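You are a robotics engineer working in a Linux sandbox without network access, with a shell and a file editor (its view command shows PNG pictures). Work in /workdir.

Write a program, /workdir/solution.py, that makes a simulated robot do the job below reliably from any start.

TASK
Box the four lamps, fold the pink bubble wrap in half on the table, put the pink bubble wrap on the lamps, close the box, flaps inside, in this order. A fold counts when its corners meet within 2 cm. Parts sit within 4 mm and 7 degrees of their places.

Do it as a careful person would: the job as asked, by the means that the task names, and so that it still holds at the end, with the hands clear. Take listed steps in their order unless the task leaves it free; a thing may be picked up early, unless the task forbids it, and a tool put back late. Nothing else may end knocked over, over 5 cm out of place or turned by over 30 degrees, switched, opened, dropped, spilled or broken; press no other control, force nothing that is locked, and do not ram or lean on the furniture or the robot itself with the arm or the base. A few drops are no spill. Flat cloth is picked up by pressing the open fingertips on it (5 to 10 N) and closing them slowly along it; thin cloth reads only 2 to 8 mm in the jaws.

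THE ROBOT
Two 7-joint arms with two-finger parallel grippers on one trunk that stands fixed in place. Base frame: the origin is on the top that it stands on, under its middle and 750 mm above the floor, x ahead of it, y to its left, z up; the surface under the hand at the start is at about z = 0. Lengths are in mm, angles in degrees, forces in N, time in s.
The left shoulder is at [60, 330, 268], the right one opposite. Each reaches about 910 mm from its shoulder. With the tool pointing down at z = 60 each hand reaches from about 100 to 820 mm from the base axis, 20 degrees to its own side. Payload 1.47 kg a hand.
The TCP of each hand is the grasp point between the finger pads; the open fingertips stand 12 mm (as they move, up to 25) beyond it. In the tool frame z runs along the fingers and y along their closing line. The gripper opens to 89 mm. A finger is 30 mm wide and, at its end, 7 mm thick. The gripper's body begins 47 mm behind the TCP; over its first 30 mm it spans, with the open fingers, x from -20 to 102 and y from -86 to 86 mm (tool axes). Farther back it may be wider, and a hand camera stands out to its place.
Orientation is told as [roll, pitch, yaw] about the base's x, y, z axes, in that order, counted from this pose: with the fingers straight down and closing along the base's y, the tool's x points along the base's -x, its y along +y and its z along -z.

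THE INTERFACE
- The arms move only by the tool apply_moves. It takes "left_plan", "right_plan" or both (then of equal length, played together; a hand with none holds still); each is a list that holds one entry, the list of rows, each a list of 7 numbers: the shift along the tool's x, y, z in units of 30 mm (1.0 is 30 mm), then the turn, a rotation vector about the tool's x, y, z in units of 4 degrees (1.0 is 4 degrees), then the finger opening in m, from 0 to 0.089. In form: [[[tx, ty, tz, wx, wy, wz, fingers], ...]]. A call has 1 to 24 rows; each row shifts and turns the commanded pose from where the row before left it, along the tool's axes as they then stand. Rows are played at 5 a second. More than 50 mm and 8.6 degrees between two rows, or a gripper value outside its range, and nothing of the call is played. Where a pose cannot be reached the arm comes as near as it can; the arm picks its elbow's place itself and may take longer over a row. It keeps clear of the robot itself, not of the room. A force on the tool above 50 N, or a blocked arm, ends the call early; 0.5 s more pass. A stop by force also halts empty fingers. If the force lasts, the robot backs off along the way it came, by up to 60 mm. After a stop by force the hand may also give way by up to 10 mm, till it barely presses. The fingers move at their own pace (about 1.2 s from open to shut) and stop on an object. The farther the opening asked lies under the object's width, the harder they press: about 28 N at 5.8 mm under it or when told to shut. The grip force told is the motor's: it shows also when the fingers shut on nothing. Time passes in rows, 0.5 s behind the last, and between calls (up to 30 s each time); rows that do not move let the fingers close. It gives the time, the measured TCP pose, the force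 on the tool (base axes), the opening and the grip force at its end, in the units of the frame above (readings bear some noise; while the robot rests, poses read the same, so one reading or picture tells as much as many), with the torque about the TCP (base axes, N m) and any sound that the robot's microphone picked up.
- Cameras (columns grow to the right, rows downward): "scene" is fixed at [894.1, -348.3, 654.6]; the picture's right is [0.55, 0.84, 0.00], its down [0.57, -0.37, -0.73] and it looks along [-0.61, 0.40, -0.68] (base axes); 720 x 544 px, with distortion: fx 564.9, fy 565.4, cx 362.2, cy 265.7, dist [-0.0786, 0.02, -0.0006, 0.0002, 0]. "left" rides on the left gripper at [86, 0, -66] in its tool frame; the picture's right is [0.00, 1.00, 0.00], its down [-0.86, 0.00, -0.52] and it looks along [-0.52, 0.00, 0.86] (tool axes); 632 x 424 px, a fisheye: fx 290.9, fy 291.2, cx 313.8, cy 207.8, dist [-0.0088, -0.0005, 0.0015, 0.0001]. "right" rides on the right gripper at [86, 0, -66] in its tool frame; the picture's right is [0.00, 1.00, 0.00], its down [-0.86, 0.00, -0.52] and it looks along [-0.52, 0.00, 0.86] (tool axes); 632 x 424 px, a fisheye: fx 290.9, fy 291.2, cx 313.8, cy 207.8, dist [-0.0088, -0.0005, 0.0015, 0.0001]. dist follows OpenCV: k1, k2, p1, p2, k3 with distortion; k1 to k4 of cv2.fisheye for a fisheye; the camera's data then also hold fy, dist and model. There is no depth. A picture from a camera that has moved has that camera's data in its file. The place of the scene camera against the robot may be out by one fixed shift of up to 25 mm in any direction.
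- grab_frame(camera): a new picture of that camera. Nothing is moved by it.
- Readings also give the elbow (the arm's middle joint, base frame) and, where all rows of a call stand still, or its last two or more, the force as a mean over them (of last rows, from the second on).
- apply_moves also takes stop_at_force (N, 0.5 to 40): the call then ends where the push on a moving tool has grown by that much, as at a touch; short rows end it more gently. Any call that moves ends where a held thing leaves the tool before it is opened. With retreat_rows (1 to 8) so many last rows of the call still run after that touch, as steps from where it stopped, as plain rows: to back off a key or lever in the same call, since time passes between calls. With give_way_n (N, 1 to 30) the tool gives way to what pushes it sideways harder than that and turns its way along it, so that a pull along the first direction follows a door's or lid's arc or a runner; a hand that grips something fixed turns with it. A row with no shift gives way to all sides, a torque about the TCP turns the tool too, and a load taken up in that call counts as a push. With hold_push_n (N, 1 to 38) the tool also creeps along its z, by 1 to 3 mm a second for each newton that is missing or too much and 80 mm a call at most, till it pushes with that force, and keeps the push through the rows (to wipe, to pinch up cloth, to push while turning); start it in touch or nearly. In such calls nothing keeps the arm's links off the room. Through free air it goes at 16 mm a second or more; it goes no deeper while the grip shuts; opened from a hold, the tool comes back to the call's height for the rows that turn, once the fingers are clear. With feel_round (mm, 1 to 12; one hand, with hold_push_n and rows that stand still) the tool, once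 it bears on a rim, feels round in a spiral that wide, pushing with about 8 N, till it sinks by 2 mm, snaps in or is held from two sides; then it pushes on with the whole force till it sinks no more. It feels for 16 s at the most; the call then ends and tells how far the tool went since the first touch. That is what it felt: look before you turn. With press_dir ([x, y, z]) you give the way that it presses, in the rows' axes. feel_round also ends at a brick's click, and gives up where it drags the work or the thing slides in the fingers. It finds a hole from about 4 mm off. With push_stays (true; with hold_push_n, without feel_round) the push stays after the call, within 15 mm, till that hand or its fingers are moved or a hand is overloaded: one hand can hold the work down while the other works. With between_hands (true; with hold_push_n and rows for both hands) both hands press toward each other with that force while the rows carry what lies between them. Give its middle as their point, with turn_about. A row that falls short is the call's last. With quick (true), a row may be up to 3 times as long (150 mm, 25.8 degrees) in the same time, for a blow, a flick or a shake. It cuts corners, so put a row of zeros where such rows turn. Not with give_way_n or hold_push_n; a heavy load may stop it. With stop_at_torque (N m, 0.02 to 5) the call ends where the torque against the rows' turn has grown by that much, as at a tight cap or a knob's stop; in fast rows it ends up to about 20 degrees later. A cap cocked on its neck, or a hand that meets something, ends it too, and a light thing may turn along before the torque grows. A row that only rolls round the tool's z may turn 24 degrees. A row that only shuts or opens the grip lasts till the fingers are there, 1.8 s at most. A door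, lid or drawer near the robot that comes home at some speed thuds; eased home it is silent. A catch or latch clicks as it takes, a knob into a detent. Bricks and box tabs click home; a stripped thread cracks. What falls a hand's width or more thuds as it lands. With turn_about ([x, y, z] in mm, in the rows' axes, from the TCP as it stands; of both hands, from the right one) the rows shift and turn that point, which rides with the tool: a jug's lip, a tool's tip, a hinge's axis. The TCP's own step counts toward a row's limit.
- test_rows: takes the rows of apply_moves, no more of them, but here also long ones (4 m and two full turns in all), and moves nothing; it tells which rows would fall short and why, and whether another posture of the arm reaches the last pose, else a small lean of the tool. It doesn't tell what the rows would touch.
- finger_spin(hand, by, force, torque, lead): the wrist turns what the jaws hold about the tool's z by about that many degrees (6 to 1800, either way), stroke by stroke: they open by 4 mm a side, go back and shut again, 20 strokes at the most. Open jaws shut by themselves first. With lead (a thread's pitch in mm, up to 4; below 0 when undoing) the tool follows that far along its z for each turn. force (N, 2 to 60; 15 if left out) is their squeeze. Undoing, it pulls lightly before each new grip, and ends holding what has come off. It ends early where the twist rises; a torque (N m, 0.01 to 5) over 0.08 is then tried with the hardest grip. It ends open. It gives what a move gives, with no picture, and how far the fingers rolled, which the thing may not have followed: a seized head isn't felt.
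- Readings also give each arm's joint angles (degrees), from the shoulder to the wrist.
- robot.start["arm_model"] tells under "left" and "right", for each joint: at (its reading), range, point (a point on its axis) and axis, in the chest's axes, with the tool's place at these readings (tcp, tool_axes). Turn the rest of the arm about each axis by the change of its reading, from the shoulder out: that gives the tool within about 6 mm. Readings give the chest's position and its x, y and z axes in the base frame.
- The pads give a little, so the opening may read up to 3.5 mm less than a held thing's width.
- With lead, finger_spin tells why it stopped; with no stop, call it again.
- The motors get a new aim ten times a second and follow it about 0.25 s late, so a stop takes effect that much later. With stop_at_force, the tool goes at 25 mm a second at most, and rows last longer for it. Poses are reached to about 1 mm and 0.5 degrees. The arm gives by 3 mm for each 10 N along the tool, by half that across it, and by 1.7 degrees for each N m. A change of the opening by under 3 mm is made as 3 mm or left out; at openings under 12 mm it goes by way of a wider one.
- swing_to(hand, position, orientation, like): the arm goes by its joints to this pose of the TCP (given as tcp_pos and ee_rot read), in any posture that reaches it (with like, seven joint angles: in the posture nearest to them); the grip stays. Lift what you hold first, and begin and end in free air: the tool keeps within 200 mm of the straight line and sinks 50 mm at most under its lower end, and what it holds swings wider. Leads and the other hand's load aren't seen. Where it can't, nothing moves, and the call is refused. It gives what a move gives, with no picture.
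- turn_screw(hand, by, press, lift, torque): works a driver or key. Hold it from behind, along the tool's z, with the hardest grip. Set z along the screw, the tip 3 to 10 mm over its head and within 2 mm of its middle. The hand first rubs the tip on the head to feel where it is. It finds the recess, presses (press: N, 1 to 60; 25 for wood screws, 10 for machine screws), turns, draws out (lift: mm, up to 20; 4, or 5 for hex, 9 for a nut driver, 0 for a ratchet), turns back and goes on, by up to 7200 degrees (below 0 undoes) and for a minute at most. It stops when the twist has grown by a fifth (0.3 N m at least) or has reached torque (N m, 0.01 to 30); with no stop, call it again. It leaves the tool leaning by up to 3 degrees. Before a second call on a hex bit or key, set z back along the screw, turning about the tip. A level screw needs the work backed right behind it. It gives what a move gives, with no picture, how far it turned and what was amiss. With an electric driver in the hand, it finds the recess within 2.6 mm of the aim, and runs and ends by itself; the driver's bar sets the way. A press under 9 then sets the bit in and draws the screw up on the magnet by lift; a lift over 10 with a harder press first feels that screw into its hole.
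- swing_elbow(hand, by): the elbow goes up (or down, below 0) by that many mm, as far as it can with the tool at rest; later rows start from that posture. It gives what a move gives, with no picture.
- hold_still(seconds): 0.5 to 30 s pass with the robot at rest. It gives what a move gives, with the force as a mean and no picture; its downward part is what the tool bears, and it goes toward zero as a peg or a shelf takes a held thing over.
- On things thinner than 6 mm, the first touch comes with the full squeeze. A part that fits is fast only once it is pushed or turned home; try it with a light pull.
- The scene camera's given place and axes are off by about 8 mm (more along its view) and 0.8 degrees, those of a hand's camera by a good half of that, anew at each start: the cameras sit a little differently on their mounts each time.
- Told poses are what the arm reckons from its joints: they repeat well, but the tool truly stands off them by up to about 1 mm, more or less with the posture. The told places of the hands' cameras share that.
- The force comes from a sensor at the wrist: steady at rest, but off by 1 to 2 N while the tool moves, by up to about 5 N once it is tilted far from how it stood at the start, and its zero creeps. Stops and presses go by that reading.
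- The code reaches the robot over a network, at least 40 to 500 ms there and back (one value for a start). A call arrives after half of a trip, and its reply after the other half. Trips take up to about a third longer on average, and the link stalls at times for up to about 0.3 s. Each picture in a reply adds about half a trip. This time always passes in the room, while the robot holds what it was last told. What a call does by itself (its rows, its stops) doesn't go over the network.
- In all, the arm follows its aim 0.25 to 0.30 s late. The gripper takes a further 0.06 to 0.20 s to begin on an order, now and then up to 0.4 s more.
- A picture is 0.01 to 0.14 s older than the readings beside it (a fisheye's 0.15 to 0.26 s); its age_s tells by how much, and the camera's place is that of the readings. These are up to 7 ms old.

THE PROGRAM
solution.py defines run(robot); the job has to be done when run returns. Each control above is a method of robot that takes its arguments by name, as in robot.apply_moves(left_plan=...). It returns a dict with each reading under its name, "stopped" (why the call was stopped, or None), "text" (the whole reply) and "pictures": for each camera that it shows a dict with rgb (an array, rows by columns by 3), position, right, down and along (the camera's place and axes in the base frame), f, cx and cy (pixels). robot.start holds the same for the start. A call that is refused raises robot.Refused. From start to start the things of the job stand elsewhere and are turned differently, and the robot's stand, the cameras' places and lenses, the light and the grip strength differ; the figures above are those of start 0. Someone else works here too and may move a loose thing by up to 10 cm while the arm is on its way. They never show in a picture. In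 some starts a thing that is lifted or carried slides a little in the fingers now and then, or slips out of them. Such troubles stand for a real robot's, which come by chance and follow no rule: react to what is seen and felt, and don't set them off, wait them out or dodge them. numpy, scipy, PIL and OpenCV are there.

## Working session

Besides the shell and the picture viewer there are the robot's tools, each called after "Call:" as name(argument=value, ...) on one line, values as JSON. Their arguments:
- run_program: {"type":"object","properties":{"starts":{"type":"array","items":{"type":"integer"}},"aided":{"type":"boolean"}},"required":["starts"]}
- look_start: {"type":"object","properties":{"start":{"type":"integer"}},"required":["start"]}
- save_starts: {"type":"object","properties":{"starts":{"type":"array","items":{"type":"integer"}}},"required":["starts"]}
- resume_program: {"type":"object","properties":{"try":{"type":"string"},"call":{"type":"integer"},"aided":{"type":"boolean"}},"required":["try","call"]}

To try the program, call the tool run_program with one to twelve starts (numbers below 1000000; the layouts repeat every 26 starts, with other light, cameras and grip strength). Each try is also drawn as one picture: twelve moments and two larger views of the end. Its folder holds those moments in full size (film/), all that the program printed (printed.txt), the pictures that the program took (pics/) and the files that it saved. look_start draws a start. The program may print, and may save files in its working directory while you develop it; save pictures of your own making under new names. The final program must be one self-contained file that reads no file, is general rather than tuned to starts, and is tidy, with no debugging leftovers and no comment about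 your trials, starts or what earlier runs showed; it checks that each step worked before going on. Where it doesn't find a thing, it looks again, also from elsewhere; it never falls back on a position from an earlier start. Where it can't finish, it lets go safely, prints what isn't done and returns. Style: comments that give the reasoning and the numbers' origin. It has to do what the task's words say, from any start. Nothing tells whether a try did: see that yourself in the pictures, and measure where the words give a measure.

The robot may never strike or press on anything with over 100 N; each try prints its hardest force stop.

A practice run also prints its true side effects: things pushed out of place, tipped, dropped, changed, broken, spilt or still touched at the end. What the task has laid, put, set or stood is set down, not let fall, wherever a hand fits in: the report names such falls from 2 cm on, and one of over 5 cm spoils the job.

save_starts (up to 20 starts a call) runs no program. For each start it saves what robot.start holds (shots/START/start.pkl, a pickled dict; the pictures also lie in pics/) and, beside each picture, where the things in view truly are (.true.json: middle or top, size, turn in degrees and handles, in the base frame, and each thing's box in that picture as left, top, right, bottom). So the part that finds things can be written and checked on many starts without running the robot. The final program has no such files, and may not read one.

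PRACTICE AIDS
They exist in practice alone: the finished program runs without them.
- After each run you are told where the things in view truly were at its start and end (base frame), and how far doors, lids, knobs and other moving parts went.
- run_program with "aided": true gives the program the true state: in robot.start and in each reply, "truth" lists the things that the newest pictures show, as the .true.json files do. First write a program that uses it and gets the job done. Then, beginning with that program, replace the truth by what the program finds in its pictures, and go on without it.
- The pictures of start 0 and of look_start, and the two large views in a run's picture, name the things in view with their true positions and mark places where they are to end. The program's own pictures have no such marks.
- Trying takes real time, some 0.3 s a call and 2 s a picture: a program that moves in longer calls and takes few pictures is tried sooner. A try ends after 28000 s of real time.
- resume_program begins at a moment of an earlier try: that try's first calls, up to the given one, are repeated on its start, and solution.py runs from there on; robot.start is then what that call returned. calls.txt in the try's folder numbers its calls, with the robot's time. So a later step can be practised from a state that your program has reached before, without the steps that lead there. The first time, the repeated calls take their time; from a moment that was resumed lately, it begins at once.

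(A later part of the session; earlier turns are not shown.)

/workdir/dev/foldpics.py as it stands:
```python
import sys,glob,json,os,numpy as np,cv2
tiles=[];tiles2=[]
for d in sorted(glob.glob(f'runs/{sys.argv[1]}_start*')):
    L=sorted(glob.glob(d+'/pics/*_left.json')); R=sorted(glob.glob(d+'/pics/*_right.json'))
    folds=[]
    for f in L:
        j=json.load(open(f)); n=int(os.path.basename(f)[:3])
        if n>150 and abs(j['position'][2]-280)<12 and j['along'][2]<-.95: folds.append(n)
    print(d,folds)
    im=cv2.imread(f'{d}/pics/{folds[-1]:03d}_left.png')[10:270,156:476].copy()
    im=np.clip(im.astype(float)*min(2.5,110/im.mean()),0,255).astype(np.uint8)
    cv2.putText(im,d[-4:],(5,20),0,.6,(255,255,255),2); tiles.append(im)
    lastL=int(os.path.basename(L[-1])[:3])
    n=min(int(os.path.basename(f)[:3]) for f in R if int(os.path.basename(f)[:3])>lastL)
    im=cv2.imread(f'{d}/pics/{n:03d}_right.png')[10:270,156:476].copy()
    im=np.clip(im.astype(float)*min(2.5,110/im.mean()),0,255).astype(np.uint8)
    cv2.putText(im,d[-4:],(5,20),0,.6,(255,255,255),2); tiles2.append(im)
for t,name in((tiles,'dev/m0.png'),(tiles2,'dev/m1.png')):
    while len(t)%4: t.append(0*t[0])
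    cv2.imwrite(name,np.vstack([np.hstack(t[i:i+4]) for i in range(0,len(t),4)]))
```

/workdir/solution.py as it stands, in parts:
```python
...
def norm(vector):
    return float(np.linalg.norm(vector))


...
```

View /workdir/dev/a.png

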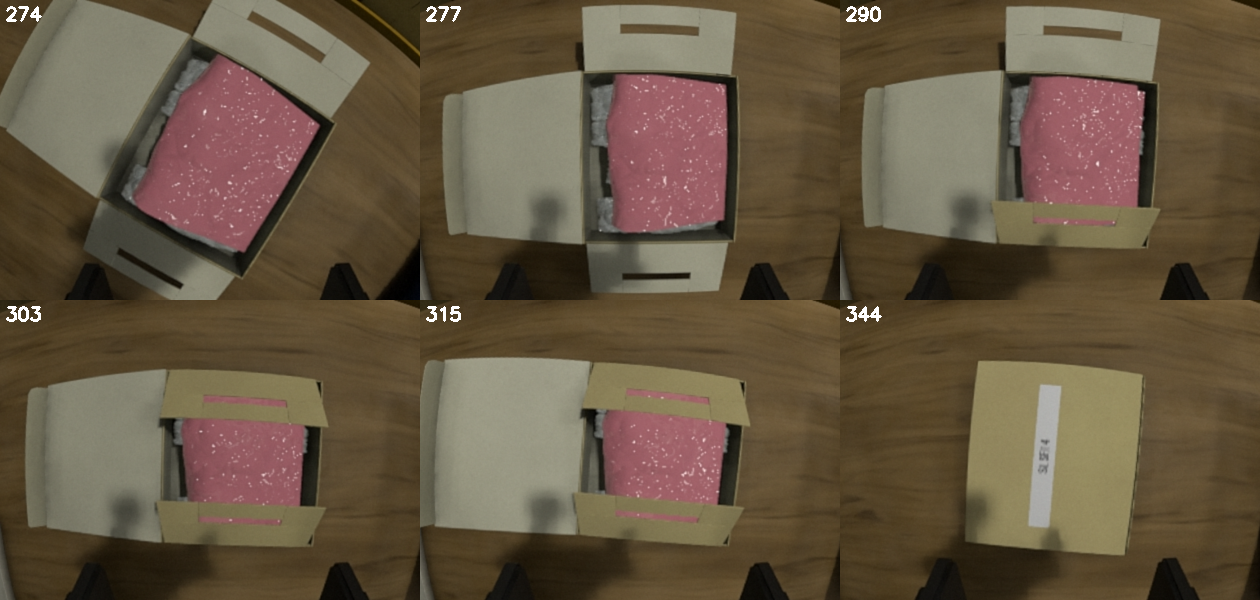

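Call:
run_program(starts=[500030,500031])

```text
start 500030: the program ran to its end; ended at 638 s after 289 calls; force stops 0; side effects: none; picture: runs/088_start500030/film.png
truly, at the start (base frame, mm): mailer box middle [333.0, -185.0, 30.0], turned -94.0 degrees; long wrapped lamp middle [291.0, 263.0, 21.0], turned -88.0 degrees; short wrapped lamp middle [287.0, 175.0, 21.0], turned -91.0 degrees; long wrapped lamp middle [346.0, 112.0, 21.0], turned -93.0 degrees; long wrapped lamp middle [351.0, 9.0, 21.0], turned -119.0 degrees; pink bubble wrap middle [540.0, 115.0, 2.0], its own corners [[458.0, 270.0, 2.0], [458.0, -40.0, 3.0], [622.0, -40.0, 2.0], [623.0, 270.0, 2.0]], 100% lying open; table top [350.0, 50.0, 0.0], turned -90.0 degrees; lamps top [333.0, -185.0, 45.0], turned -94.0 degrees; mailer box lid middle [513.0, -197.0, 60.0], turned to 180.9 degrees (shut 0.0, open 180.0); mailer box tuck flap middle [606.0, -203.0, 74.0], turned to 68.0 degrees (shut 90.0, open 0.0); mailer box left flap middle [345.0, -49.0, 58.0], turned to 180.1 degrees (shut 0.0, open 180.0); white weighing tray middle [295.0, 358.0, 13.0], turned -90.0 degrees; green pass sticker middle [350.0, 458.0, 1.0], turned -70.0 degrees; marker pen middle [460.0, 470.0, 9.0], turned -70.0 degrees; green pass sticker middle [300.0, 455.0, 1.0], turned -80.0 degrees; sticker sheet middle [300.0, 455.0, 0.0], turned -86.0 degrees
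truly, at the end (base frame, mm): mailer box middle [480.0, -80.0, 30.0], turned 0.0 degrees; long wrapped lamp middle [552.0, -79.0, 24.0], turned 0.0 degrees; short wrapped lamp middle [461.0, -81.0, 24.0], turned -2.0 degrees; long wrapped lamp middle [508.0, -80.0, 24.0], turned -3.0 degrees; long wrapped lamp middle [409.0, -76.0, 24.0], turned 3.0 degrees; pink bubble wrap middle [484.0, -80.0, 49.0], its own corners [[406.0, -145.0, 41.0], [404.0, -158.0, 44.0], [568.0, -141.0, 50.0], [570.0, -150.0, 45.0]], 51% lying open; table top [350.0, 50.0, 0.0], turned -90.0 degrees; lamps top [480.0, -80.0, 45.0], turned 0.0 degrees; mailer box left flap middle [418.0, -77.0, 59.0], turned to 1.0 degrees (shut 0.0, open 180.0); mailer box lid middle [480.0, -78.0, 62.0], turned to 0.4 degrees (shut 0.0, open 180.0); mailer box right flap middle [543.0, -77.0, 59.0], turned to 1.0 degrees (shut 0.0, open 180.0); mailer box tuck flap middle [479.0, -166.0, 47.0], turned to 87.5 degrees (shut 90.0, open 0.0); parcel scale tare button middle [238.0, 591.0, 19.0], slid to -0.0 (shut 0.0, open 2.0); parcel scale middle [345.0, 665.0, 9.0], turned -90.0 degrees; green pass sticker middle [250.0, 451.0, 1.0], turned -90.0 degrees; green pass sticker middle [300.0, 455.0, 1.0], turned -80.0 degrees
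truly, parts that move: mailer box lid turns from 0 (shut) to 180 (open) degrees: 180.9 at the start, 0.4 to 187.3 on the way, 0.4 at the end; mailer box tuck flap turns from 90 (shut) to 0 (open) degrees: 68 at the start, 25.3 to 87.6 on the way, 87.5 at the end; mailer box left flap turns from 0 (shut) to 180 (open) degrees: 180.1 at the start, -0 to 180.6 on the way, 1 at the end; parcel scale tare button slides from 0 (shut) to 2 (open) mm: -0 at the start, -0 to -0 on the way, -0 at the end; mailer box right flap turns from 0 (shut) to 180 (open) degrees: 152.1 at the start, -0 to 152.7 on the way, 1 at the end
Done.

start 500031: the program ran to its end; ended at 536 s after 301 calls; force stops 0; side effects: none; picture: runs/088_start500031/film.png
truly, at the start (base frame, mm): mailer box middle [360.0, -186.0, 30.0], turned -7.0 degrees; long wrapped lamp middle [335.0, 258.0, 21.0], turned -90.0 degrees; short wrapped lamp middle [374.0, 181.0, 21.0], turned -94.0 degrees; long wrapped lamp middle [226.0, 103.0, 21.0], turned -98.0 degrees; long wrapped lamp middle [327.0, -2.0, 21.0], turned 114.0 degrees; pink bubble wrap middle [540.0, 115.0, 2.0], its own corners [[458.0, 270.0, 2.0], [458.0, -40.0, 3.0], [622.0, -40.0, 2.0], [623.0, 270.0, 2.0]], 100% lying open; lamps top [360.0, -186.0, 45.0], turned -7.0 degrees; mailer box tuck flap middle [393.0, 85.0, 74.0], turned to 68.0 degrees (shut 90.0, open 0.0); mailer box lid middle [382.0, -8.0, 60.0], turned to 180.9 degrees (shut 0.0, open 180.0); mailer box right flap middle [492.0, -201.0, 76.0], turned to 152.1 degrees (shut 0.0, open 180.0); mailer box left flap middle [224.0, -167.0, 58.0], turned to 180.1 degrees (shut 0.0, open 180.0); white weighing tray middle [295.0, 358.0, 13.0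], turned -90.0 degrees; green pass sticker middle [350.0, 458.0, 1.0], turned -70.0 degrees; marker pen middle [460.0, 470.0, 9.0], turned -70.0 degrees; green pass sticker middle [300.0, 455.0, 1.0], turned -80.0 degrees; sticker sheet middle [300.0, 455.0, 0.0], turned -86.0 degrees
truly, at the end (base frame, mm): mailer box middle [480.0, -84.0, 30.0], turned 0.0 degrees; long wrapped lamp middle [552.0, -85.0, 24.0], turned 3.0 degrees; short wrapped lamp middle [464.0, -87.0, 24.0], turned -1.0 degrees; long wrapped lamp middle [508.0, -86.0, 24.0], turned -1.0 degrees; long wrapped lamp middle [410.0, -85.0, 24.0], turned -180.0 degrees; pink bubble wrap middle [478.0, -84.0, 49.0], its own corners [[397.0, -151.0, 42.0], [394.0, -155.0, 46.0], [558.0, -145.0, 50.0], [562.0, -159.0, 45.0]], 50% lying open; table top [350.0, 50.0, 0.0], turned -90.0 degrees; lamps top [480.0, -84.0, 45.0], turned 0.0 degrees; mailer box left flap middle [417.0, -81.0, 59.0], turned to 1.0 degrees (shut 0.0, open 180.0); mailer box lid middle [480.0, -82.0, 62.0], turned to 0.3 degrees (shut 0.0, open 180.0); mailer box right flap middle [543.0, -82.0, 59.0], turned to 1.0 degrees (shut 0.0, open 180.0); parcel scale tare button middle [238.0, 591.0, 19.0], slid to -0.0 (shut 0.0, open 2.0); parcel scale middle [345.0, 665.0, 9.0], turned -90.0 degrees; green pass sticker middle [250.0, 451.0, 1.0], turned -90.0 degrees; green pass sticker middle [300.0, 455.0, 1.0], turned -80.0 degrees; sticker sheet middle [300.0, 455.0, 0.0], turned -86.0 degrees
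truly, parts that move: mailer box tuck flap turns from 90 (shut) to 0 (open) degrees: 68 at the start, 0 to 87.5 on the way, 87.4 at the end; mailer box lid turns from 0 (shut) to 180 (open) degrees: 180.9 at the start, 0.1 to 185.1 on the way, 0.3 at the end; mailer box right flap turns from 0 (shut) to 180 (open) degrees: 152.1 at the start, -0 to 152.6 on the way, 1 at the end; mailer box left flap turns from 0 (shut) to 180 (open) degrees: 180.1 at the start, -0 to 180.6 on the way, 1 at the end; parcel scale tare button slides from 0 (shut) to 2 (open) mm: -0 at the start, -0 to -0 on the way, -0 at the end; print key slides from 0 (shut) to 3 (open) mm: -0 at the start, -0 to -0 on the way, -0 at the end
Done.
```

```bash
cd /workdir; python3 - <<'EOF'
import numpy as np
for k,c in {500030:[[406,-145,41],[404,-158,44],[568,-141,50],[570,-150,45]],500031:[[397,-151,42],[394,-155,46],[558,-145,50],[562,-159,45]]}.items():
    c=np.array(c,float); print(k, round(np.linalg.norm(c[0]-c[1]),1), round(np.linalg.norm(c[2]-c[3]),1))
EOF
python3 dev/foldpics.py 088; python3 - <<'EOF'
import cv2,numpy as np
a=cv2.imread('/workdir/dev/m0.png')[:,:640]; b=cv2.imread('/workdir/dev/m1.png')[:,:640]
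cv2.imwrite('/workdir/dev/a.png',np.hstack([a,b]))
EOF
md5sum solution.py runs/088_start500031/solution.py runs/074_start1300/solution.py
```

```text
500030 13.5 10.5
500031 6.4 15.4
runs/088_start500030 [225, 256]
runs/088_start500031 [234, 265]
8c2ab3d9df9426b559f94f4008857cd4  solution.py
8c2ab3d9df9426b559f94f4008857cd4  runs/088_start500031/solution.py
8c2ab3d9df9426b559f94f4008857cd4  runs/074_start1300/solution.py
```

View /workdir/dev/a.png

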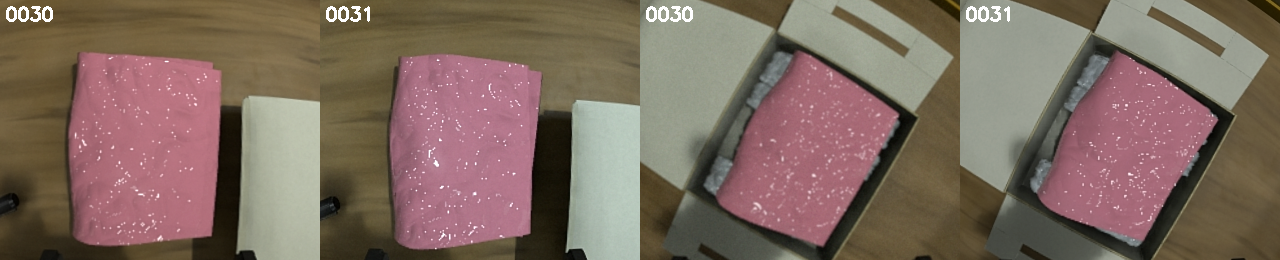

